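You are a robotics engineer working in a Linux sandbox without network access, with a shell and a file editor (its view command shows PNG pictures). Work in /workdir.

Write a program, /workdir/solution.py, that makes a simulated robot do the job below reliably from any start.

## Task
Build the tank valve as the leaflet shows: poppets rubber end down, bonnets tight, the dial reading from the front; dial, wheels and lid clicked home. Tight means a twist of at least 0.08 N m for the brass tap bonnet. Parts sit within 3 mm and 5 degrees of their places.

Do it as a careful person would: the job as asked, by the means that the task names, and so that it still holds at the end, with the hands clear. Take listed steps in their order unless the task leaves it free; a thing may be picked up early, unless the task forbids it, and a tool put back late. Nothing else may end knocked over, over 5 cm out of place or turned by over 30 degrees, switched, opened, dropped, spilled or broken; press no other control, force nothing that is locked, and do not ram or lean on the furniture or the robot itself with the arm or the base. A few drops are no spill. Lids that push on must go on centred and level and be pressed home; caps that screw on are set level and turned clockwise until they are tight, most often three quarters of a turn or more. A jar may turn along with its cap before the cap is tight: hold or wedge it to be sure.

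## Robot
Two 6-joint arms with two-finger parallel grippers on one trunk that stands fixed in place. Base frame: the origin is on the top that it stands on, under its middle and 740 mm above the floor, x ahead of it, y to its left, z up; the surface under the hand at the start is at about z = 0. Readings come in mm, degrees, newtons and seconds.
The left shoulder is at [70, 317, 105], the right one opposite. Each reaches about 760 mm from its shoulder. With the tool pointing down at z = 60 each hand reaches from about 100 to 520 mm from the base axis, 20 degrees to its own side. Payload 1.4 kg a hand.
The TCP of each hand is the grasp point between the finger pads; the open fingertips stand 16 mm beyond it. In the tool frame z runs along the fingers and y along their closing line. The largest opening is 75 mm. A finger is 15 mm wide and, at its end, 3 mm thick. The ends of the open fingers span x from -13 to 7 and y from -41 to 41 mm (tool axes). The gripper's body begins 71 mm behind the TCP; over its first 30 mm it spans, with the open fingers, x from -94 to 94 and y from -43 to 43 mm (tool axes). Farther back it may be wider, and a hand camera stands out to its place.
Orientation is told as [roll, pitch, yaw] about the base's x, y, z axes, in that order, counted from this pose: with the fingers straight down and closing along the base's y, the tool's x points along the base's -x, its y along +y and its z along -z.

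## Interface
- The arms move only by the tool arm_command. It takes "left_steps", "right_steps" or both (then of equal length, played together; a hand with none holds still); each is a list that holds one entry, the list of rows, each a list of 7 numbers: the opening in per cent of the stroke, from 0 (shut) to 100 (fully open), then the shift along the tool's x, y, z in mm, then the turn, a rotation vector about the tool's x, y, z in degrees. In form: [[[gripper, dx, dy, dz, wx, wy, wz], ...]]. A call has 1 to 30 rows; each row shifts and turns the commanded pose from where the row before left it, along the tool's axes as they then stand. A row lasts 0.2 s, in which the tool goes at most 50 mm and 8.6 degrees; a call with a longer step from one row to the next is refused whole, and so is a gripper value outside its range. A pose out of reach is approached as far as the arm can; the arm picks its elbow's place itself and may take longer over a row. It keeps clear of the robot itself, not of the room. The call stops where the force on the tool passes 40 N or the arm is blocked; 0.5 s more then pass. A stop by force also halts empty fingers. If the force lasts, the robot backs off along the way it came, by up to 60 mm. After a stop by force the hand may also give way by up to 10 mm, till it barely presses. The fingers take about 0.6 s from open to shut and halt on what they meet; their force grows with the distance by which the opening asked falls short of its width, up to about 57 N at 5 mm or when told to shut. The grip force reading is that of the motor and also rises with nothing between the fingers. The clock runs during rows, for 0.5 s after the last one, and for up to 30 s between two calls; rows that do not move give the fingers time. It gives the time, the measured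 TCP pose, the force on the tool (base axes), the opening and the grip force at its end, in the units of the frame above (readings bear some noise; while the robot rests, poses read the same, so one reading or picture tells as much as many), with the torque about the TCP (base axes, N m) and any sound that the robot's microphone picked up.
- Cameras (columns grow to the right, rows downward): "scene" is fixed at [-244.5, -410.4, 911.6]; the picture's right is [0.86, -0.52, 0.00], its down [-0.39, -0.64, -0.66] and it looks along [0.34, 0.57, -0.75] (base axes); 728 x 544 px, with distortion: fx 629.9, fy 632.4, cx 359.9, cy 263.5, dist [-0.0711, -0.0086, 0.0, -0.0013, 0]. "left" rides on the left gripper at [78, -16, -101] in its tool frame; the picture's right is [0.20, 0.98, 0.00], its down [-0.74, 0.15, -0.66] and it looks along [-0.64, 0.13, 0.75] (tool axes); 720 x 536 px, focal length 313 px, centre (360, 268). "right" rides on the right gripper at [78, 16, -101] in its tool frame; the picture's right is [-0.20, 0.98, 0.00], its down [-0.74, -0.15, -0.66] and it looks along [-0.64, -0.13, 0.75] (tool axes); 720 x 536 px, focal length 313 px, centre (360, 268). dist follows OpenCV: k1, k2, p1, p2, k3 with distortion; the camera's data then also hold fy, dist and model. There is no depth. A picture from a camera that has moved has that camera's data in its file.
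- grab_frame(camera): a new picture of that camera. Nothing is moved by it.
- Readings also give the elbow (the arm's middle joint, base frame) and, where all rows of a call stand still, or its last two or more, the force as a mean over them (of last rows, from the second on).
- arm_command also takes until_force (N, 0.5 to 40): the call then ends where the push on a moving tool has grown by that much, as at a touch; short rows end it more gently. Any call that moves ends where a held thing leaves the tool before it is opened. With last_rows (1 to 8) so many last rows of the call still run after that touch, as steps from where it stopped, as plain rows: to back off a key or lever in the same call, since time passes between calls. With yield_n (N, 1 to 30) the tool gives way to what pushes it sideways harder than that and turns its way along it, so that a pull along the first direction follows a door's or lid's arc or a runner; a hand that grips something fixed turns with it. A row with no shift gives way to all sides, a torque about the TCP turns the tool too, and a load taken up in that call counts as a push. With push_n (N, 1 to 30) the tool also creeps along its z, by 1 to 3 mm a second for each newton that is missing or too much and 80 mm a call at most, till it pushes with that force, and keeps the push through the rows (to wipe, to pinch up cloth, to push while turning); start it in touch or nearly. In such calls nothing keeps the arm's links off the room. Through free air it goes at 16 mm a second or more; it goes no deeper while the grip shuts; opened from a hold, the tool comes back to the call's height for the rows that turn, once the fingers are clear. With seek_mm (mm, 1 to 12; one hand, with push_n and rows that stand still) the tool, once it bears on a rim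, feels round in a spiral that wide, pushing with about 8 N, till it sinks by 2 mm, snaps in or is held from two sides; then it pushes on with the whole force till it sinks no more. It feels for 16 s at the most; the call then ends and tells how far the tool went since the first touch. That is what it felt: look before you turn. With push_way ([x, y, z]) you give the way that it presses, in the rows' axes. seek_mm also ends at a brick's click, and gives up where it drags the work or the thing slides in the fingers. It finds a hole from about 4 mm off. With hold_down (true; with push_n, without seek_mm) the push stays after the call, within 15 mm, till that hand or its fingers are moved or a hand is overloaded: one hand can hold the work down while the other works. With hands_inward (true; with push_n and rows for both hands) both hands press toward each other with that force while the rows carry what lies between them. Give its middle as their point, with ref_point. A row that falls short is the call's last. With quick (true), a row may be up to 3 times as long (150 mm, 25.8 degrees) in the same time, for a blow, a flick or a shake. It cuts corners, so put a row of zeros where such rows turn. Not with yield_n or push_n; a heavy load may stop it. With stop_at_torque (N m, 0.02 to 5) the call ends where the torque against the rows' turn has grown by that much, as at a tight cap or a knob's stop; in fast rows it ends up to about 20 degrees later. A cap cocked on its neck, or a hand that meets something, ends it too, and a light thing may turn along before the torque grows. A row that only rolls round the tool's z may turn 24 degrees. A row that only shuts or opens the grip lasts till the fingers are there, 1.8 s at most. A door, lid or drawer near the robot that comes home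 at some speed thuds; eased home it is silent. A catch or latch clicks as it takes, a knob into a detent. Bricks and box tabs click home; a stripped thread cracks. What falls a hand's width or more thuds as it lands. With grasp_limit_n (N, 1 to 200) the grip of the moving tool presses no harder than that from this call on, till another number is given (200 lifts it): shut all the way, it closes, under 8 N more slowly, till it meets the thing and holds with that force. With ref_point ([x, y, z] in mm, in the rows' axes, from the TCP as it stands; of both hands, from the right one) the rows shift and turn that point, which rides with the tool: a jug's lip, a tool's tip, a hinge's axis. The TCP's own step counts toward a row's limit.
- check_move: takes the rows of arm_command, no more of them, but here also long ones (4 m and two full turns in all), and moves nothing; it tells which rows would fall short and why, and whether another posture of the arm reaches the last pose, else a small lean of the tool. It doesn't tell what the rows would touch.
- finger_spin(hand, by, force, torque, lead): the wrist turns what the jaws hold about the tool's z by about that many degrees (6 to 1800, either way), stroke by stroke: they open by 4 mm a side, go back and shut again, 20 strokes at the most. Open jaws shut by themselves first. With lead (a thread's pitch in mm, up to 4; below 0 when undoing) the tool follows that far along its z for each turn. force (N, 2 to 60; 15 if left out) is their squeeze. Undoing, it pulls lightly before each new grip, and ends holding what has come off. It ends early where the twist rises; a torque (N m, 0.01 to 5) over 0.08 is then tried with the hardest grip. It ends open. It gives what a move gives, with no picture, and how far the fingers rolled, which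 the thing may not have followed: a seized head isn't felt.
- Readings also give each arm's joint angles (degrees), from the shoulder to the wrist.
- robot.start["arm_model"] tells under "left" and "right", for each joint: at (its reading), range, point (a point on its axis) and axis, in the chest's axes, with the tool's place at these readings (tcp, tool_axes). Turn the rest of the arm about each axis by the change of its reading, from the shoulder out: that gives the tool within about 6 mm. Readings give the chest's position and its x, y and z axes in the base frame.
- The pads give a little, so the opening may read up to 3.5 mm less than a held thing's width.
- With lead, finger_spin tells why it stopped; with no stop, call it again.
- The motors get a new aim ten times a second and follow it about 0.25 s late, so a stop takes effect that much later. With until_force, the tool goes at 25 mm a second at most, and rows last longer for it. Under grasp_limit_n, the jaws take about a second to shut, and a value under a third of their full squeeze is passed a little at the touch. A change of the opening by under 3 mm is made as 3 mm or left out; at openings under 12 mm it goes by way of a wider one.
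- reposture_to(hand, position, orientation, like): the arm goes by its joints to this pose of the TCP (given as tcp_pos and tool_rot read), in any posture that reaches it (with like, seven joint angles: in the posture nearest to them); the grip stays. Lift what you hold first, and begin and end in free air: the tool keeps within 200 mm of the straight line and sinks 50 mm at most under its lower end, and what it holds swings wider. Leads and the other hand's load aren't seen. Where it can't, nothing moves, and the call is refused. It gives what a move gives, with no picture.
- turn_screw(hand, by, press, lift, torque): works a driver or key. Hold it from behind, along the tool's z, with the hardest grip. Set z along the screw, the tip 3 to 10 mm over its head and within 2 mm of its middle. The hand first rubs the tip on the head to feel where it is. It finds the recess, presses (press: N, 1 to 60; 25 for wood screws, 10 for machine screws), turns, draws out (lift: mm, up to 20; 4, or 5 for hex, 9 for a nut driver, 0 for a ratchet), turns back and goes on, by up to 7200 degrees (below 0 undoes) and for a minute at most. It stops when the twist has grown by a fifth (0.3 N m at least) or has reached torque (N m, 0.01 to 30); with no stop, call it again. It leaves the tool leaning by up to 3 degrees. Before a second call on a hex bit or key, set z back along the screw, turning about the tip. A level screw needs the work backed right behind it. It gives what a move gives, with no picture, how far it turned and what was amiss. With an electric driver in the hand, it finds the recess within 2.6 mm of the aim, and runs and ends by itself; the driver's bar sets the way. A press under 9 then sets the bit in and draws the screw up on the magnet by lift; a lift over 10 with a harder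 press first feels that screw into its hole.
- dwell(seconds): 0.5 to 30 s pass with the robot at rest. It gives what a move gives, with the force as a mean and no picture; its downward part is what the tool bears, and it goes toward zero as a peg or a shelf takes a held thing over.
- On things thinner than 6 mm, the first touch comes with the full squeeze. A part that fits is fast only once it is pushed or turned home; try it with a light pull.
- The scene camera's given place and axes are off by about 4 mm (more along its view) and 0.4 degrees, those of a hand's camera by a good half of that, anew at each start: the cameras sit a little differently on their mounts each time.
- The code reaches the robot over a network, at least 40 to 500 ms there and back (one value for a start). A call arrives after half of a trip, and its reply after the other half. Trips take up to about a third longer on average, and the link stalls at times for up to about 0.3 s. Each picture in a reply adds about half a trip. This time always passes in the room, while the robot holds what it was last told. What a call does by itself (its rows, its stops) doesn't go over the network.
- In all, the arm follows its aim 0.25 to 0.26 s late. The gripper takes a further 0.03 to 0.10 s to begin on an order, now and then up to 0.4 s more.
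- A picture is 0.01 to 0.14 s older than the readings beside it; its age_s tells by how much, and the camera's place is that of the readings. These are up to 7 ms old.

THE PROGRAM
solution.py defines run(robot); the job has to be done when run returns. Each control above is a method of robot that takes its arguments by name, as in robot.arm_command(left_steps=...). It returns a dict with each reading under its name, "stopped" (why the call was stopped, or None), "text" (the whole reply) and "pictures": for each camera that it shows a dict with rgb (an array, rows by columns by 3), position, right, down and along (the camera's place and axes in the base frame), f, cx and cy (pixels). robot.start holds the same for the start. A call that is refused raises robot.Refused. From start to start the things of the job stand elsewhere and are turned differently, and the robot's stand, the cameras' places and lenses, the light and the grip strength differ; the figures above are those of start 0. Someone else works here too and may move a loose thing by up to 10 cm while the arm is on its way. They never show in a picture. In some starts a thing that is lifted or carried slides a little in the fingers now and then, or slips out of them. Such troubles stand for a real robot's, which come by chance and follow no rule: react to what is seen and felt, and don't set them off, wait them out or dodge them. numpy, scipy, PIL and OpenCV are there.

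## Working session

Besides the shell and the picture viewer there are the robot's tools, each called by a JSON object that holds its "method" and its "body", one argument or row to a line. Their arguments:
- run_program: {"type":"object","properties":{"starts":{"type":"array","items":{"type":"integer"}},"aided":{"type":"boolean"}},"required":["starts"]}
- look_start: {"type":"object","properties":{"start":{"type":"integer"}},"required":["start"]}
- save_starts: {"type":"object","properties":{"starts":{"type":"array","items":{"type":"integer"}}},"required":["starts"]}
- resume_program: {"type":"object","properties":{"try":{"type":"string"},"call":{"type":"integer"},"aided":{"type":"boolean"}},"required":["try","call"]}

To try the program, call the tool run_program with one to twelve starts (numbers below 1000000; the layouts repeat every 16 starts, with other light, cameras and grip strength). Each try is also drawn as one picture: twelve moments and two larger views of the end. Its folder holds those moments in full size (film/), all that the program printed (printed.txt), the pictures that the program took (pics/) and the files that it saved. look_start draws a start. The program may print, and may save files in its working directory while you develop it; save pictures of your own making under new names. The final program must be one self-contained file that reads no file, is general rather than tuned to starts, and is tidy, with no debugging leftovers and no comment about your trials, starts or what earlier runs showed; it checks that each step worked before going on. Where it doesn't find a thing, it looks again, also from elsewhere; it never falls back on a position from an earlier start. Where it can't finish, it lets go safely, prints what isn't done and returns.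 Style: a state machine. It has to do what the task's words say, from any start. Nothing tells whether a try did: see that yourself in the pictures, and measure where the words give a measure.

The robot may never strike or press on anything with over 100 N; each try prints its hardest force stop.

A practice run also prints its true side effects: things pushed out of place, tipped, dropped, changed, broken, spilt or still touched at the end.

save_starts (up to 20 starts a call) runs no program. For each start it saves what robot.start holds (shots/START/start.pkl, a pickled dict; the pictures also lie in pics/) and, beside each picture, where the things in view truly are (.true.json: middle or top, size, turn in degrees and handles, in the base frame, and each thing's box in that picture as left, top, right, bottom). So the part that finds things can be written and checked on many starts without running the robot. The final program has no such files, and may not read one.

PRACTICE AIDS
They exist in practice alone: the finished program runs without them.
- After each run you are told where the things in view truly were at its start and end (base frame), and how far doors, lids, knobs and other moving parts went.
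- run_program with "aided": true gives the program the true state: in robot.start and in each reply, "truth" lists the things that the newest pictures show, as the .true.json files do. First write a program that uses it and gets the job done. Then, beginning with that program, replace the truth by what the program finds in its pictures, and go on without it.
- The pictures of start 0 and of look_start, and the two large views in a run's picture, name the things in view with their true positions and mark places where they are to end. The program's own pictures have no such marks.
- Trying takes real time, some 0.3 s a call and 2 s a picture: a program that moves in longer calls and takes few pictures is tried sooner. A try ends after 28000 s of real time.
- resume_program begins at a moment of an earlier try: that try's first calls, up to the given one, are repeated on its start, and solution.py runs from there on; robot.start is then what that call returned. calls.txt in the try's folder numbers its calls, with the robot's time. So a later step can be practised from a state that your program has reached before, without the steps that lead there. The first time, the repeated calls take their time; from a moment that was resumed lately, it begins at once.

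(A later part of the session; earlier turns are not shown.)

```bash
cd /workdir && cat src/f_arm.py src/g_bench.py
```

```text
# --------------------------------------------------------------------------------------
# One arm: its calls to the robot, and the errors of its readings.
# --------------------------------------------------------------------------------------

class Setback(Exception):
    """A step did not go as planned."""


@dataclass
class Load:
    thing: Thing
    grip: Grip
    pose: np.ndarray    # in the tool's frame
    taken: np.ndarray   # the same when it was taken
    width: float        # what the opening read then

    @property
    def pinch(self):
        return pose((0, 0, FINGERTIP - self.grip.bite))

    @property
    def slide(self):
        """How far it has shifted and turned at the pinch since it was taken."""
        step = to_step(inverse(self.pinch) @ self.pose @ inverse(self.taken) @ self.pinch)
        return norm(step[:3]), norm(step[3:])


class Arm:
    """Poses are true ones unless they are called readings. joints are what the motors tell."""

    def __init__(self, robot, name):
        self.robot, self.name = robot, name
        self.side = 1 if name == "right" else -1
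        self.clicked = False    # whether a click was heard since this was last cleared
        self.note(robot.start)
        self.opening = STROKE
        self.offsets, self.mount, self.stand = np.zeros(6), camera_mount(self.side), np.eye(4)
        self.sightings = []     # of the valve: joints, the camera in the valve's frame, weights
        self.tcp_seen = None    # in the camera's frame
        self.load = None

    def note(self, reply):
        rotation = Rotation.from_euler("xyz", reply[self.name + "_tool_rot"], degrees=True)
        self.reading = pose(reply[self.name + "_tcp_pos"], rotation.as_matrix() @ DOWNWARD)
        self.joints = np.delete(np.array(reply[self.name + "_joint angles"], float), 2)
        finer = solve_joints(self.side, self.reading)[0]
        if np.abs(finer - self.joints).max() < 1:
            self.joints = finer
        self.width = float(reply[self.name + "_grip_width"])
        self.force = np.array(reply[self.name + "_contact_force"], float)
        self.told = reply.get("text", "")
        self.clicked |= "snap" in self.told or "click" in self.told

    def frames(self, joints):
        joints = joints + self.offsets
        return [self.stand @ frame for frame in links(self.side, joints + sag(joints))]

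    def joints_for(self, tools):
        joints = solve_joints(self.side, inverse(self.stand) @ np.asarray(tools))
        return joints - sag(joints) - self.offsets

    @property
    def tool(self):
        return self.frames(self.joints)[-1][0]

    @property
    def camera(self):
        return self.tool @ self.mount

    @property
    def slipped(self):
        return self.width < self.load.width - max(2.0, 0.2 * self.load.width)

    def look(self):
        view = View(self.robot.grab_frame(camera=self.name)["pictures"][self.name])
        view.camera, view.joints = self.camera, self.joints
        if self.load:
            self.load.thing.pose = self.tool @ self.load.pose
        view.hand = [(gripper_shape(round(self.width)), inverse(self.mount), 1.5)]
        return view

    # Calibration ----------------------------------------------------------------------

    def find_fingers(self):
        """See where the camera sits on the hand, from the outline of the open fingers."""
        view, nominal = self.look(), camera_mount(self.side)
        view.camera, view.hand = nominal, []
        shape = finger_edges(self.side, self.width)
        depths = [pose(nominal[:3, 2] * depth) for depth in range(-9, 10, 2)]
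        (_, start), = search_shape(view, shape, depths, level_shifts(6, 0.6) @ nominal[:3, :3].T, 1)
        fit = fit_shape(shape, start, [view], [5, 5, 5, .1, .1, .1], (4, 3, 2, 1.5))
        if fit.quality > 0.55:
            self.tcp_seen = carry(inverse(nominal), fit.pose[:3, 3])
        return self.tcp_seen is not None

    def assume(self, errors, tilt):
        """Take on errors of the joints' zeros, the camera's mount and the foot. The foot's shift
        is told by the error that it leaves at the home pose, where the readings are about true."""
        self.offsets, self.mount = errors[:6], camera_mount(self.side) @ from_step(errors[6:12])
        self.stand = pose(rotation=turn(np.r_[tilt + errors[15:17], 0]))
        home = links(self.side, HOME)[-1][0, :3, 3] + errors[12:15]
        self.stand = shifted(self.stand, home - self.frames(HOME)[-1][0, :3, 3])

    def misses(self, valve):
        """What the arm's errors leave unexplained of all that its camera saw, in spreads."""
        found = [] if self.tcp_seen is None else (inverse(self.mount)[:3, 3] - self.tcp_seen) / 0.25
        if not self.sightings:
            return found
        joints, seen, weights = map(np.array, zip(*self.sightings))
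        off = seen @ np.linalg.inv(self.frames(joints)[-1] @ self.mount) @ valve
        steps = np.c_[off[:, :3, 3], Rotation.from_matrix(off[:, :3, :3]).as_rotvec(degrees=True)]
        return np.r_[found, np.einsum("nij,nj->ni", weights, steps).ravel()]

    # Moves ----------------------------------------------------------------------------

    def send(self, readings, **options):
        """Command the poses, one a row. Returns why the robot stopped early, if it did."""
        rows = [[100 * self.opening / STROKE] + to_step(inverse(before) @ after).round(3).tolist()
                for before, after in zip([self.reading] + readings, readings)]
        for part in np.array_split(rows, math.ceil(len(rows) / 30)):
            reply = self.robot.arm_command(**{self.name + "_steps": [part.tolist()]}, **options)
            self.note(reply)
            if reply["stopped"]:
                break
        if self.load and self.slipped:
            raise Setback(f"the {self.load.thing.kind.name} has slipped out of the fingers")
        return reply["stopped"]

    def follow(self, waypoints):
        """Go through rows of joint angles, evenly in between, and ease in and out."""
        path = joint_path([self.joints, *waypoints], 1.0)
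        tools = links(self.side, path)[-1]
        turns = np.einsum("nij,nij->n", tools[1:, :3, :3], tools[:-1, :3, :3])
        effort = np.maximum(np.linalg.norm(np.diff(tools[:, :3, 3], axis=0), axis=1) / 40,
                            np.degrees(np.arccos(np.clip((turns - 1) / 2, -1, 1))) / 7.5)
        effort = np.r_[0, np.cumsum(effort + 1e-6)] * (1.6 if self.load else 1.0)
        paces = np.r_[0.4, 0.7, np.ones(max(0, math.ceil(effort[-1] - 1.9))), 0.55, 0.25]
        marks = np.cumsum(paces) / paces.sum() * effort[-1]
        rows = np.stack([np.interp(marks, effort, column) for column in path.T], axis=1)
        return self.send(list(links(self.side, rows)[-1]))

    def reaches(self, tool):
        return joint_room(self.joints_for(tool))[0] > 0

    def glide(self, tool, pace=15.0, **options):
        """Go straight to a pose, by so many mm a row."""
        if not self.reaches(tool):
            raise Setback(f"the {self.name} arm cannot reach that pose")
        step = to_step(inverse(self.reading) @ links(self.side, self.joints_for(tool))[-1][0])
        count = max(1, math.ceil(max(norm(step[:3]) / pace, norm(step[3:]) / 5)))
        return self.send([self.reading @ from_step(step * k / count) for k in range(1, count + 1)],
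                         **options)

    def settle(self, tool, point, within, tries=5):
        """Correct the hand's pose until a point of it is where it would be with the tool at that pose."""
        for _ in range(tries):
            if norm((carry(tool, point) - carry(self.tool, point)) * (1, 1, 0.3)) < within:
                break
            self.glide(tool)

    def short_of(self, tool):
        """How far the fingertips are from where they would be with the tool at a pose."""
        return norm(carry(tool, UP * FINGERTIP) - carry(self.tool, UP * FINGERTIP))

    def lower(self):
        """Go straight down until the hand bears on something, as far as the arm reaches."""
        while self.reaches(raised(self.tool, -20)) and self.tool[2, 3] > 0:
            height = self.tool[2, 3]
            if self.glide(raised(self.tool, -20), 4, until_force=8) or self.tool[2, 3] > height - 5:
                break

    def rise(self, height, pace=8.0):
        """Go straight up, as far as the arm reaches."""
        while height > 3 and not self.reaches(raised(self.tool, height)):
            height -= 3
        if height > 3:
            self.glide(raised(self.tool, height), pace)

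    def set_fingers(self, opening, **options):
        self.opening = float(np.clip(opening, 0, STROKE))
        return self.send([self.reading] * 3, **options)

    def relax(self):
        """Give way to the force on the hand, so that it does not spring when it lets go."""
        for _ in range(3):
            if norm(self.force) > 4.5:
                self.glide(shifted(self.tool, self.force / 2.5), 3)

    def press(self, force):
        """Press straight down with a force and ease off again."""
        self.glide(raised(self.tool, -10 - force * 0.7), 2.5, until_force=force)
        self.relax()

    def spin(self, angle, torque, lead):
        """Screw down what is between the fingers. Returns whether the torque was reached."""
        self.note(self.robot.finger_spin(hand=self.name, by=angle, force=20, torque=torque, lead=lead))
        self.opening = self.width
        return "rose to the torque" in self.told


class Calibration:
    """The errors of both arms and the valve's place, as all sights of the valve show them."""

    ARM_SPREAD = [1.5, 1.5, 1.5, 4, 3, 4, 2, 2, 4, .3, .3, .3, 1.5, 1.5, 1.5, .25, .25]
    SPREAD = np.array([12, 12, 1.5, 1, 1.2] + 2 * ARM_SPREAD)      # valve, tilt, arms

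    def __init__(self, arms, valve):
        self.arms, self.valve, self.first_pose = arms, valve, valve.pose
        self.errors = np.zeros(len(self.SPREAD))

    def misses(self, errors):
        self.valve.pose = self.first_pose @ flat(errors[0], errors[1], 0, errors[2])
        for arm, own in zip(self.arms, errors[5:].reshape(2, -1)):
            arm.assume(own, errors[3:5])
        return np.concatenate([errors / self.SPREAD] + [arm.misses(self.valve.pose) for arm in self.arms])

    def add(self, arm, view, fit):
        spread = np.linalg.inv(fit.information + 1e-4 * np.eye(6)) + np.diag([.2] * 3 + [.01] * 3)
        arm.sightings.append((view.joints, inverse(fit.pose) @ view.camera,
                              np.linalg.cholesky(np.linalg.inv(spread)).T))
        self.errors = least_squares(self.misses, self.errors, loss="soft_l1", f_scale=2.0,
                                    x_scale=self.SPREAD, ftol=1e-3).x
        self.misses(self.errors)


def joint_path(waypoints, spacing):
    """Rows of joint angles along straight legs, at most a spacing apart."""
    legs = [np.linspace(a, b, math.ceil(np.abs(b - a).max() / spacing) + 1)[1:]
            for a, b in zip(waypoints, waypoints[1:])]
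    return np.vstack([waypoints[0], *legs, waypoints[-1]])


# --------------------------------------------------------------------------------------
# What stands on the bench, and ways for the arms that keep clear of it.
# --------------------------------------------------------------------------------------

PARKED = np.array([0.0, -20, 58, 80, 90, 0])
TALLEST_PART, SMALL_PART = 80.0, 45.0
BENCH_LOW, BENCH_HIGH = (-380.0, -770.0), (440.0, 680.0)    # from the valve; walls are behind and to the right
FAR = 60.0      # gaps wider than this are not told apart


def ball_gaps(balls, others):
    """For each row of balls, the least gap to the others (one set, or a set for each row)."""
    spans = np.linalg.norm(balls[:, :, None, :3] - others[..., None, :, :3], axis=-1)
    return (spans - balls[:, :, None, 3] - others[..., None, :, 3]).min(axis=(1, 2))


class Bench:
    def __init__(self, arms):
        self.arms = arms
        self.things = [Thing(STAND, np.eye(4), seated=True)]
        self.valve = None
        self.ground = []        # places where things have stood
        self.dice = np.random.default_rng(0)

    def find(self, kind, seated=False):
        return [thing for thing in self.things if thing.kind is kind and thing.seated == seated]

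    def missing(self):
        return [kind for kind, count in LOOSE_THINGS.items()
                if sum(thing.kind is kind for thing in self.things) < count]

    @property
    def unseen_height(self):
        """Up to here things may stand that are not known."""
        return TALLEST_PART if HOUSING in self.missing() else SMALL_PART

    def base(self, step):
        return self.find(step.base, seated=True)[0]

    def within(self, points):
        """Which points lie where loose things can be: on the bench, and not behind the leaflet."""
        places = carry(inverse(self.valve.pose), points)[..., :2]
        inside = ((places - 10 > BENCH_LOW) & (places + 10 < BENCH_HIGH)).all(axis=-1)
        for leaflet in self.find(LEAFLET, seated=True):
            x, y, _ = np.moveaxis(carry(inverse(leaflet.pose), points), -1, 0)
            inside &= (x < -95) | (np.abs(y) > 205)
        return inside

    def floor(self, points):
        """The height of the bench, or of the known things on it, under each point."""
        places = np.reshape(points, (-1, 3)) * (1, 1, 0)
        heights = np.zeros(len(places))
        for thing in self.things:
            if thing.kind not in (STAND, LEAFLET) and (thing.seated or thing.kind is BLOCK):
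                local, shape = inverse(thing.pose), thing.kind.shape
                near = np.flatnonzero(np.linalg.norm((places - thing.middle)[:, :2], axis=1) < shape.radius)
                for solid in shape.solids:
                    shares = solid.crossing(carry(local, places[near]), carry(local, thing.middle + UP * 1e5), 0.0)
                    heights[near] = np.maximum(heights[near], shares * 1e5)
        return heights.reshape(np.shape(points)[:-1])

    def carries(self, support, thing):
        """Whether a thing lies on the valve or the block, or against it."""
        return (support.seated and support.kind is not LEAFLET or support.kind is BLOCK) and support.kind.shape.distance(
            carry(inverse(support.pose), thing.middle[None]))[0] < thing.kind.shape.radius

    def gap(self, point, skip=()):
        return self.gaps(np.r_[point, 0][None], skip)

    def free_spots(self, thing, count=14):
        """Places with room for a thing, within the stretch of bench that things were seen on."""
        anchors = [self.valve.pose[:2, 3]] + [foot(arm.side)[:2, 3] for arm in self.arms]
        outline = ConvexHull(np.array(self.ground + anchors)).equations
        spots = np.array([(x, y, 20.0) for x in range(120, 520, 30) for y in range(-510, 511, 30)])
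        spots = spots[(spots[:, :2] @ outline[:, :2].T + outline[:, 2]).max(axis=1) < 0]
        room = np.min([other.kind.shape.distance(carry(inverse(other.pose), spots))
                       for other in self.things if other is not thing], axis=0)
        room -= norm(thing.kind.shape.size[:2]) / 2
        found = []
        for index in np.argsort(-room):
            if room[index] > 20 and all(norm(spots[index, :2] - spot) > 65 for spot in found):
                found.append(spots[index, :2])
        return found[:count]

    def gaps(self, balls, skip=()):
        """For each row of balls, the least gap to the things and to the walls."""
        centres, radii = balls[..., :3].reshape(-1, 3), balls[..., 3].ravel()
        gaps = np.full(len(centres), FAR)
        if self.valve:
            x, y, _ = carry(inverse(self.valve.pose), centres).T
            gaps = np.minimum(gaps, np.minimum(BENCH_HIGH[0] - x, y - BENCH_LOW[1]) - radii)
        for thing in self.things:
            if thing in skip:
                continue
            shape, local = thing.kind.shape, carry(inverse(thing.pose), centres)
            near = np.flatnonzero(shape.box_distance(local) - radii < np.minimum(gaps, FAR / 2))
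            if len(near):
                gaps[near] = np.minimum(gaps[near], shape.distance(local[near]) - radii[near])
        return gaps.reshape(balls.shape[:-1]).min(axis=-1)

    def room(self, arm, joints, width, skip=(), load=None, alone=False):
        """For each row of joint angles: the arm's gap to things, and its height over the bench.

        alone: reckon with the other arm parked, wherever it is now.
        """
        *body, tools = arm.frames(joints)
        hand = gripper_balls(arm.side, round(width))
        if load:
            shape, skip = load.thing.kind.shape, [load.thing]
            dots, _ = shape.dots(shape.radius / 3)
            hand = np.vstack([hand, np.c_[carry(load.pose, dots), np.full(len(dots), 2.0)]])
        hand = place_balls(tools, hand)
        body = [place_balls(frames, balls) for frames, balls in zip(body, LINK_BALLS)]
        moving = np.concatenate([hand] + body[1:], axis=1)
        coarse = moving[:, (moving[0, :, 3] > 7) | (np.arange(moving.shape[1]) % 5 == 0)]
        other = next(each for each in self.arms if each is not arm)
        *others, other_tool = other.frames(PARKED if alone else other.joints)
        other_hand = gripper_balls(other.side, round(other.width))
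        standing = np.vstack([place_balls(f, balls)[0] for f, balls in zip(others, LINK_BALLS)]
                             + [place_balls(other_tool, other_hand[other_hand[:, 3] > 12][::2])[0]])
        gaps = [self.gaps(moving, skip), ball_gaps(coarse, standing),
                ball_gaps(hand[:, hand[0, :, 3] > 7], body[0])]
        return np.min(gaps, axis=0), (moving[..., 2] - moving[..., 3]).min(axis=1)

    def risen(self, arm, joints, height):
        """Joint angles that lift the tool to a height, leaning outward as far as that takes."""
        tool = arm.frames(joints)[-1][0]
        if tool[2, 3] >= height:
            return joints
        outward = unit((tool[:3, 3] - foot(arm.side)[:3, 3]) * (1, 1, 0))
        options = arm.joints_for([
            pose(np.r_[tool[:2, 3], height] - outward * pull, turn(np.cross(outward, UP) * lean) @ tool[:3, :3])
            for lean in range(0, 70, 6) for pull in (0, 30, 70)])
        options = options[joint_room(options) > 3]
        return options[np.abs(options - joints).sum(axis=1).argmin()] if len(options) else joints

    def usual_routes(self, arm, goal):
        """Lists of waypoints to a goal: straight, by way of greater heights, and with the arm folded."""
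        routes = [[goal]]
        for height in (120, 160, 210, 270):
            first, last = self.risen(arm, arm.joints, height), self.risen(arm, goal, height)
            routes += [[first, goal], [last, goal], [first, last, goal]]
        for share in (0.3, 0.6, 1.0):
            fold = share * np.array([0, 1, 1, 1, 0.5, 0])
            routes.append([first, first + (PARKED - first) * fold, last + (PARKED - last) * fold, last, goal])
        return routes

    def detour(self, start, goal, free):
        """Waypoints round what is in the way, from random trees that grow from both ends till they meet."""
        trees = [[[start]], [[goal]]]
        lowest, highest = np.min([start, goal, PARKED], axis=0) - 15, np.max([start, goal, PARKED], axis=0) + 15
        for count in range(300):
            target = np.clip(self.dice.uniform(lowest - count / 4, highest + count / 4), JOINT_LOW + 8, JOINT_HIGH - 8)
            for tree in trees[::1 if count % 2 else -1]:
                chain = tree[np.abs([chain[-1] - target for chain in tree]).sum(axis=1).argmin()]
                path = joint_path([chain[-1], target], 2.5)
                clear = np.r_[free(path), False].argmin()
                target = target if clear == len(path) else path[int(0.8 * clear)]
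                tree.append(chain + [target])
            if clear == len(path):
                points, route = trees[0][-1] + trees[1][-1][::-1], [start]
                while route[-1] is not goal:
                    route.append(next((point for point in points[:0:-1]
                                       if free(joint_path([route[-1], point], 2.5)).all()), goal))
                return route[1:]
        return [goal]

    def route(self, arm, goal):
        """Waypoints from where the arm is to the goal, with as much room as is to be had."""
        def room(path):
            gap, height = self.room(arm, path, max(arm.width, arm.opening), load=arm.load)
            return np.minimum(gap, height - self.unseen_height), height

        def cost(route):
            gap, height = room(joint_path([arm.joints, *route], 2.5))
            lowness = np.maximum(1 - height / TALLEST_PART, 0) * 25
            costs = np.maximum(1 - gap / wanted, 0) ** 2 * 45 + (height / 12 if arm.load else lowness)
            return route_length(arm.joints, route) + costs.sum() if gap.min() > least else math.inf

        wanted = 15 if len(arm.sightings) > 2 else 40
        least = min(wanted / 3, room(np.array([arm.joints, goal]))[0].min() - 1.5)
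        best = min(self.usual_routes(arm, goal), key=cost)
        if cost(best) == math.inf:
            best = min((self.detour(arm.joints, goal, lambda path: room(path)[0] > least + margin)
                        for margin in (0.2, 0.2, 1.0)), key=cost)
        return best if cost(best) < math.inf else None

    def travel(self, arm, goal):
        def short_by():
            step = to_step(inverse(arm.tool) @ arm.frames(goal)[-1][0])
            return max(norm(step[:3]), 2 * norm(step[3:]))

        if short_by() < 5:
            return
        waypoints = self.route(arm, goal) if joint_room(goal) > 0 else None
        if waypoints is None:
            raise Setback(f"there is no clear way for the {arm.name} arm")
        stopped = arm.follow(waypoints)
        if stopped or short_by() > 15:
            raise Setback(f"the {arm.name} arm did not arrive ({stopped})")

    def vantages(self, arm, target, distances, count=1500, room=25.0, alone=False):
        """Rows of joint angles from which the camera looks down on a point, past the fingers."""
        draw = lambda low, high: self.dice.uniform(low, high, count)
        bearing = heading(target - foot(arm.side)[:3, 3])
        tools = (hinges(2, bearing + draw(-30, 30)) @ hinges(1, -draw(-15, 85))
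                 @ hinges(0, draw(-40, 40)) @ hinges(2, draw(-115, 115)) @ pose(rotation=DOWNWARD))
        rays = unit(np.c_[draw(-0.15, 0.15), draw(-0.5, -0.38), np.ones(count)])
        spots = carry(arm.mount, rays * draw(*distances)[:, None])
        tools[:, :3, 3] = target - np.einsum("nij,nj->ni", tools[:, :3, :3], spots)
        joints = arm.joints_for(tools)
        steep = unit((tools @ arm.mount)[:, :3, 3] - target)[:, 2] > 0.55
        joints = joints[steep & (joint_room(joints) > 6)][:120]
        if not len(joints):
            return joints
        gap, height = self.room(arm, joints, max(arm.width, arm.opening), alone=alone)
        return joints[(gap > room) & (height > self.unseen_height + room)]


def route_length(start, waypoints):
    legs = np.abs(np.diff([start, *waypoints], axis=0)) * (1.3, 1.3, 1, 0.7, 0.7, 0.7)
    return float(np.linalg.norm(legs, axis=1).sum())
```

```bash
cd /workdir && cat src/k_job.py
```

```text
# --------------------------------------------------------------------------------------
# The job, as a state machine. Each state is a method that returns the next state.
# --------------------------------------------------------------------------------------

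State = enum.Enum("State", "FIND_VALVE CALIBRATE SURVEY PLAN APPROACH GRASP CARRY SET_DOWN INSERT "
                           "RELEASE SCREW CHECK RECOVER FINISH END")

TIGHT, PITCH = 0.2, 1.25    # N m that a bonnet is turned to, and mm that it sinks in a turn
HOVER = 3.0                 # a part is lined up this far over what it goes into
MOST_SETBACKS, MOST_MOVES, MOST_LOOKS = 16, 30, 48      # for one step


class Job:
    def __init__(self, robot):
        self.robot = robot
        self.arms = [Arm(robot, "left"), Arm(robot, "right")]
        self.bench = Bench(self.arms)
        self.eyes, self.planner = Eyes(self.bench), Planner(self.bench)
        self.spotter = Spotter(self.bench, self.eyes)
        self.calibration = self.search = None
        self.first_views = []               # those of the valve that the arms were calibrated by
        self.steps = list(LEAFLET_STEPS)    # those that are still to be done
        self.arm = self.arms[0]             # the one that is at work
        self.move = None                    # the one that is under way
        self.placed = None                  # a part that is on the valve, but not yet checked
        self.fast = False                   # whether that part has clicked, or is tight
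        self.setbacks = self.moves = self.looks = 0

    def run(self):
        state = State.FIND_VALVE
        while state is not State.END:
            try:
                state = getattr(self, state.name.lower())()
            except (Setback, self.robot.Refused) as trouble:
                print("Setback:", trouble)
                self.setbacks += 1
                state = (State.RECOVER if self.setbacks <= MOST_SETBACKS + 3 else
                         State.FINISH if self.setbacks <= MOST_SETBACKS + 6 else State.END)
        print("Not done: " + ", ".join(step.title for step in self.steps) if self.steps else "The valve is built.")

    @property
    def step(self):
        return self.steps[0]

    def park(self, arm):
        if np.abs(arm.joints - PARKED).max() > 8:
            self.bench.travel(arm, PARKED)

    def go(self, arm, joints):
        """Move an arm, with the other one out of the way."""
        for other in self.arms:
            if other is not arm:
                self.park(other)
        self.arm = arm
        self.bench.travel(arm, np.ravel(joints))

    def look_from_elsewhere(self, arm, point, tried, room=20):
        """A picture of a point on the valve, from joint angles unlike those tried so far."""
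        options = np.zeros((0, 6))
        for distances in ((180, 290), (290, 400), (400, 560)):
            if len(options) < 25:
                options = np.vstack([options, self.bench.vantages(arm, point, distances, room=room, alone=True)])
        if not len(options):
            raise Setback(f"the {arm.name} hand cannot look at the valve")
        tried.append(max(options, key=lambda option: min([route_length(option, [old]) for old in tried], default=0)
                         - 0.25 * route_length(arm.joints, [option])))
        arm.opening = 15
        self.go(arm, tried[-1])
        return arm.look()

    def overview(self):
        return View(self.robot.grab_frame(camera="scene")["pictures"]["scene"])

    # Getting to know the bench --------------------------------------------------------

    def find_valve(self):
        views = [View(self.robot.start["pictures"]["scene"])]
        for arm in self.arms:
            if arm.opening == STROKE:
                arm.find_fingers()
            arm.opening = 15
            self.bench.travel(arm, PARKED + (35 * (self.setbacks % 3), 0, 0, 0, 0, 0))
        views.append(self.overview())
        fit = max(map(find_valve, views), key=lambda fit: fit.quality)
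        if fit.quality < 0.5:
            fit = max((find_valve(arm.look(), (20, 20, 20, 5, 5, 8)) for arm in self.arms), key=lambda fit: fit.quality)
        if fit.quality < 0.5:
            raise Setback("the valve is not to be seen")
        valve = self.bench.valve = Thing(VALVE, flat(*fit.pose[:2, 3], 0, yaw_of(fit.pose)), True)
        fit = max((find_leaflet(view, valve.pose) for view in views), key=lambda fit: fit.quality)
        self.bench.things += [valve, Thing(LEAFLET, flat(*fit.pose[:2, 3], 0, yaw_of(fit.pose)), True)]
        self.calibration = Calibration(self.arms, valve)
        return State.CALIBRATE

    def calibrate(self):
        valve = self.bench.valve
        for arm in self.arms:
            tried = [joints for joints, *_ in arm.sightings]
            while len(arm.sightings) < 7:
                if len(tried) > len(arm.sightings) + 4:
                    raise Setback(f"the {arm.name} hand's camera does not see the valve")
                view = self.look_from_elsewhere(arm, carry(valve.pose, (0, 0, 55)), tried,
                                                45 if len(arm.sightings) < 3 else 20)
                fit = see_valve(view, valve.pose)
                if fit.quality > 0.58:
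                    self.calibration.add(arm, view, fit)
                    self.first_views.append((arm, view))
                view.maps.clear()
        self.search = Search(self.bench, valve.middle, [(480, 1.0)])
        for arm, view in self.first_views:
            view.camera = arm.frames(view.joints)[-1][0] @ arm.mount
        self.first_views.sort(key=lambda each: each[1].camera[2, 3])
        while self.first_views:
            self.take_in(self.first_views.pop()[1])
        self.take_in(self.overview())
        return State.SURVEY

    def take_in(self, view):
        """Learn what a picture tells of the loose things."""
        for thing in self.spotter.review(view):
            self.miss(thing)
        self.search.looked(view, self.spotter.discover(view))

    def miss(self, thing, fallen=False):
        """Begin a search for a thing that is not where it was."""
        if thing in self.bench.things:
            self.bench.things.remove(thing)
        if fallen:
            self.spotter.upset.add(thing.kind)
            self.spotter.fallen.add(thing.kind)
        self.search = Search(self.bench, thing.middle, [(130, 1.0), (260, 0.2), (600, 0.04)],
                             thing.kind in self.spotter.fallen)
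        self.looks = 0

    def survey(self):
        missing = set(self.bench.missing()) - {BLOCK}
        if self.placed or not missing or self.looks >= MOST_LOOKS / 3 and self.bench.find(self.step.kind):
            return State.PLAN
        if self.looks >= MOST_LOOKS:
            print(f"The {self.step.title} is nowhere to be seen.")
            return State.FINISH
        self.looks += 1
        if self.looks == 8:
            self.spotter.upset |= missing
        if self.looks == MOST_LOOKS // 2:
            self.spotter.fallen |= missing
            self.search = Search(self.bench, self.bench.valve.middle, [(130, 2.0), (600, 1.0)], True)
        arm, joints = self.search.next_look()
        arm.opening = 15
        self.go(arm, joints)
        if self.looks % 4 == 0:
            self.take_in(self.overview())
        self.take_in(arm.look())
        return State.SURVEY

    # Fetching a part ------------------------------------------------------------------

    def plan(self):
        self.moves += 1
        if self.moves > MOST_MOVES:
            return State.FINISH
        if self.placed:
            return State.CHECK
        self.move = self.planner.plan(self.step, self.bench.find(self.step.kind))
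        if self.move is None:
            for thing in self.bench.find(self.step.kind):
                self.miss(thing)
            raise Setback(f"no arm can bring the {self.step.title} to its place")
        return State.APPROACH

    def approach(self):
        arm, thing, grip, start = self.move.arm, self.move.thing, self.move.grip, self.move.start
        arm.opening, thing.pose = min(grip.width + PLAY, STROKE), start
        self.go(arm, arm.joints_for(raised(start @ grip.tool, LIFT)))
        view = arm.look()
        there = self.spotter.confirm(thing, view)
        gone = self.spotter.review(view, skip=thing) + [thing] * (not there)
        change = to_step(inverse(start @ grip.spot) @ thing.pose @ grip.spot)
        if not gone and norm(change[:3]) < 8 and norm(change[3:]) < 7:
            return State.GRASP
        self.move, thing.pose = None, first_of(at_rest(thing.kind, thing.pose), thing.pose)
        for each in gone:
            self.miss(each)
        if gone:
            self.take_in(view)
        return State.SURVEY

    def grasp(self):
        arm, thing, grip = self.arm, self.move.thing, self.move.grip
        tool = thing.pose @ grip.tool
        arm.glide(raised(tool, 25))
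        if not arm.glide(tool, 5, until_force=12):
            arm.settle(tool, (0, 0, FINGERTIP), 1.2, 3)
        if arm.short_of(tool) > 4:
            raise Setback(f"the fingers did not get down to the {thing.kind.name}")
        held = inverse(arm.tool) @ thing.pose
        arm.set_fingers(0, grasp_limit_n=thing.kind.squeeze)
        if not grip.width - 4.5 < arm.width < grip.width + 3.5 or arm.width < 0.7:
            self.spotter.misgrips += [thing.middle] * (arm.width < 0.7)
            self.spotter.upset.add(thing.kind)
            raise Setback(f"the fingers did not close on the {thing.kind.name}")
        held = shifted(held, (0, -(held @ grip.spot)[1, 3], 0))
        arm.load = Load(thing, grip, held, held, arm.width)
        arm.rise(LIFT, 10)
        self.check_load(arm.look(), aside=1.0)
        arm.load.taken = arm.load.pose
        return State.CARRY

    def check_load(self, view, aside=0.3):
        """See how the held part sits in the fingers. One that has slid much is taken anew."""
        load, fit = self.arm.load, self.eyes.fit_load(self.arm, view, aside)
        if fit.quality > POOR_FIT:
            load.thing.pose = faced(load.thing.kind, view, fit.pose)
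            load.pose = inverse(self.arm.tool) @ load.thing.pose
        shift, tilt = load.slide
        if self.move.final and (shift > 4.5 or tilt > 12):
            raise Setback(f"the {load.thing.kind.name} has slid in the fingers")

    def carry(self):
        arm, lift = self.arm, self.step.clear - self.step.release if self.move.final else LIFT
        self.go(arm, arm.joints_for(raised(self.move.goal, lift) @ inverse(arm.load.pose)))
        return State.INSERT if self.move.final else State.SET_DOWN

    def let_go(self, lift):
        arm, load = self.arm, self.arm.load
        arm.load = self.move = None
        arm.relax()
        load.thing.pose = arm.tool @ load.pose
        arm.set_fingers(load.grip.width + LET_GO)
        arm.rise(lift)

    def set_down(self):
        arm, thing = self.arm, self.move.thing
        self.check_load(arm.look())
        tool = self.move.goal @ inverse(arm.load.pose)
        arm.glide(raised(tool, 10), 10)
        arm.settle(raised(tool, 7), (0, 0, FINGERTIP), 2.0, 1)
        for force in (5, 9):
            arm.glide(raised(tool, -5), 2, until_force=force)
            if arm.tool[2, 3] < tool[2, 3] + 2:
                break
        if arm.tool[2, 3] > tool[2, 3] + 7:
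            raise Setback(f"the {thing.kind.name} does not get down to the bench there")
        self.spotter.upset.add(thing.kind)
        self.let_go(LIFT)
        thing.pose = first_of(at_rest(thing.kind, thing.pose), thing.pose)
        return State.SURVEY

    # Putting it in --------------------------------------------------------------------

    def see_base(self, view):
        base = self.bench.base(self.step)
        return self.eyes.fit(base, [view], base.pose, slack_about(pose((0, 0, 70)), (2, 2, 2, 0.4, 0.4, 0.6))).pose

    def sight_seat(self):
        """Look at the held part and at its base. Returns the part's pose at height zero over its place."""
        view = self.arm.look()
        self.check_load(view)
        return self.step.seat(self.see_base(view), 0, self.move.goal)

    def insert(self):
        arm, step, load = self.arm, self.step, self.arm.load
        tool_at = lambda height: seat @ pose(UP * height) @ inverse(load.pose)
        height = lambda: (inverse(seat) @ arm.tool @ load.pose)[2, 3]
        seat, arm.clicked = self.sight_seat(), False
        for level in np.arange(step.clear, step.mouth + HOVER + 10, -25):
            arm.settle(tool_at(level), load.pose[:3, 3], 2.5, 1)
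        arm.glide(tool_at(step.mouth + HOVER), 5, until_force=10)
        for attempt in range(7):
            seat = self.sight_seat()
            if attempt > 1:
                seat = seat @ pose(0.4 * attempt * ring(0.6, 0, corners=3, phase=40 * attempt)[attempt % 3])
            arm.settle(tool_at(step.mouth + HOVER - 1), load.pose[:3, 3], 0.5)
            for level in (step.mouth - 3, step.release - 3):
                if arm.glide(tool_at(level), 2, until_force=7):
                    break
            if height() > step.release + 2:
                seat = self.sight_seat()
            for force in (10, 14):
                if step.release + 2 < height() < step.mouth - 3 and not step.press:
                    arm.relax()
                    arm.glide(tool_at(step.release - 3 - force / 3), 2, until_force=force)
            if step.press and height() < max(step.mouth - 3, step.release + 2):
                arm.press(step.press)
                if not arm.clicked:
                    seat = self.sight_seat()
            if arm.clicked and step.press or height() < (step.home + 1 if step.press else step.release + 2):
                return State.RELEASE
            arm.glide(raised(arm.tool, step.mouth + HOVER - height()), 3)
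        raise Setback(f"the {step.title} does not go in")

    def release(self):
        step, thing, like = self.step, self.move.thing, self.move.goal
        self.placed, self.fast, thing.seated = thing, self.arm.clicked, True
        try:
            self.let_go(step.clear - step.release)
        finally:
            thing.pose = step.seat(self.bench.base(step).pose, step.release if step.kind is BONNET else step.home, like)
        return State.CHECK

    def screw(self):
        thing, step, valve = self.placed, self.step, self.bench.valve
        midway = step.seat(valve.pose, (step.release + step.home) / 2, thing.pose)
        grips = [grip for grip in BONNET.grips if grip.spot[2, 2] < -0.999 and grip.width < 23]
        options = [(cost + 0.02 * abs(arm.joints_for(midway @ grip.tool)[0, 5]), arm, grip) for arm in self.arms
                   for cost, grip in zip(self.planner.access(arm, midway[None], grips, 12, 25, [thing])[0], grips)
                   if cost < np.inf]
        if not options:
            raise Setback("no hand gets straight over the bonnet")
        _, arm, grip = min(options, key=lambda option: option[0])
        self.move, arm.opening = Move(arm, thing, grip, midway, midway, True, 0.0), grip.width + 12
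        self.go(arm, arm.joints_for(raised(midway @ grip.tool, 25)))
        tool = self.see_base(arm.look()) @ inverse(valve.pose) @ midway @ grip.tool
        stalls = 0
        for _ in range(9):
            tool = tool @ flat(0, 0, 0, yaw_of(inverse(tool) @ arm.tool))
            if arm.glide(tool, 5, until_force=12) and arm.short_of(tool) > 4:
                raise Setback("the fingers met something beside the bonnet")
            arm.settle(tool, (0, 0, FINGERTIP), 1.0, 3)
            stalls = stalls + 1 if arm.spin(290, TIGHT, PITCH) else 0
            if stalls == 2:
                break
        self.fast, self.move = stalls == 2, None
        arm.rise(25)
        return State.CHECK

    def judge(self, view):
        """What a picture tells of the placed part: its fit, and its step from where it is to end."""
        thing, step, base = self.placed, self.step, self.bench.base(self.step)
        view.camera = base.pose @ inverse(self.see_base(view)) @ view.camera
        fit = self.eyes.fit_seated(thing, view)
        fit.pose = self.spotter.marked(thing.kind, view, fit.pose)
        return fit, to_step(inverse(step.seat(base.pose, step.home, fit.pose)) @ fit.pose)

    def check(self):
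        thing, step, tried, fits = self.placed, self.step, [self.arm.joints], []
        for attempt in range(3):
            fit, off = self.judge(self.look_from_elsewhere(self.arm, thing.middle, tried) if attempt else self.arm.look())
            straight = fit.quality > POOR_FIT and norm(off[:2]) < 2.5 and norm(off[3:]) < 4.5
            if straight and step.kind is BONNET and off[2] < 8 and (off[2] > 2 or not self.fast):
                thing.pose, self.moves = fit.pose, self.moves + 5
                return State.SCREW if self.moves <= MOST_MOVES else State.FINISH
            if straight and off[2] < (1 if step.press and not self.fast else 2.5):
                thing.pose, self.placed = fit.pose, None
                self.steps.pop(0)
                self.setbacks = self.moves = 0
                self.planner.failed.clear()
                return State.SURVEY if self.steps else State.FINISH
            fits.append(fit)
        fit = max(fits, key=lambda fit: fit.quality)
        thing.pose, thing.seated, self.placed = fit.pose, False, None
        self.spotter.upset.add(thing.kind)
        if fit.quality < GOOD_FIT:
            self.miss(thing, fallen=True)
        raise Setback(f"the {step.title} does not sit right")

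    # Getting out of trouble -----------------------------------------------------------

    def recover(self):
        arm, move = self.arm, self.move
        if arm.load and arm.slipped:
            move.thing.pose = arm.tool @ arm.load.pose
            if move.final and apart(move.thing.pose, move.goal) < 5 and move.thing.pose[2, 3] < self.step.mouth + 5:
                return State.RELEASE
            arm.load = None
            self.miss(move.thing, fallen=True)
        elif move:
            self.planner.failed.append((move.arm, (move.goal if arm.load else move.start) @ move.grip.tool))
        if arm.load:
            self.move = self.planner.put_down(move)
            if move.final and apart(arm.tool @ arm.load.pose, move.goal) < 20:
                arm.rise(self.step.clear - (arm.tool @ arm.load.pose)[2, 3])
            return State.CARRY
        self.move = None
        if move and self.bench.room(arm, arm.joints, arm.width)[0][0] < 10:
            arm.set_fingers(max(arm.opening, arm.width + LET_GO, move.grip.width + LET_GO))
            arm.rise(30)
        if self.setbacks >= MOST_SETBACKS or not self.steps:
            return State.FINISH
        return State.SURVEY if self.search else State.CALIBRATE if self.calibration else State.FIND_VALVE

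    def finish(self):
        if self.arm.load:
            self.arm.lower()
            self.let_go(LIFT)
        for arm in sorted(self.arms, key=lambda arm: arm.tool[2, 3]):
            self.park(arm)
        return State.END


def run(robot):
    Job(robot).run()
```

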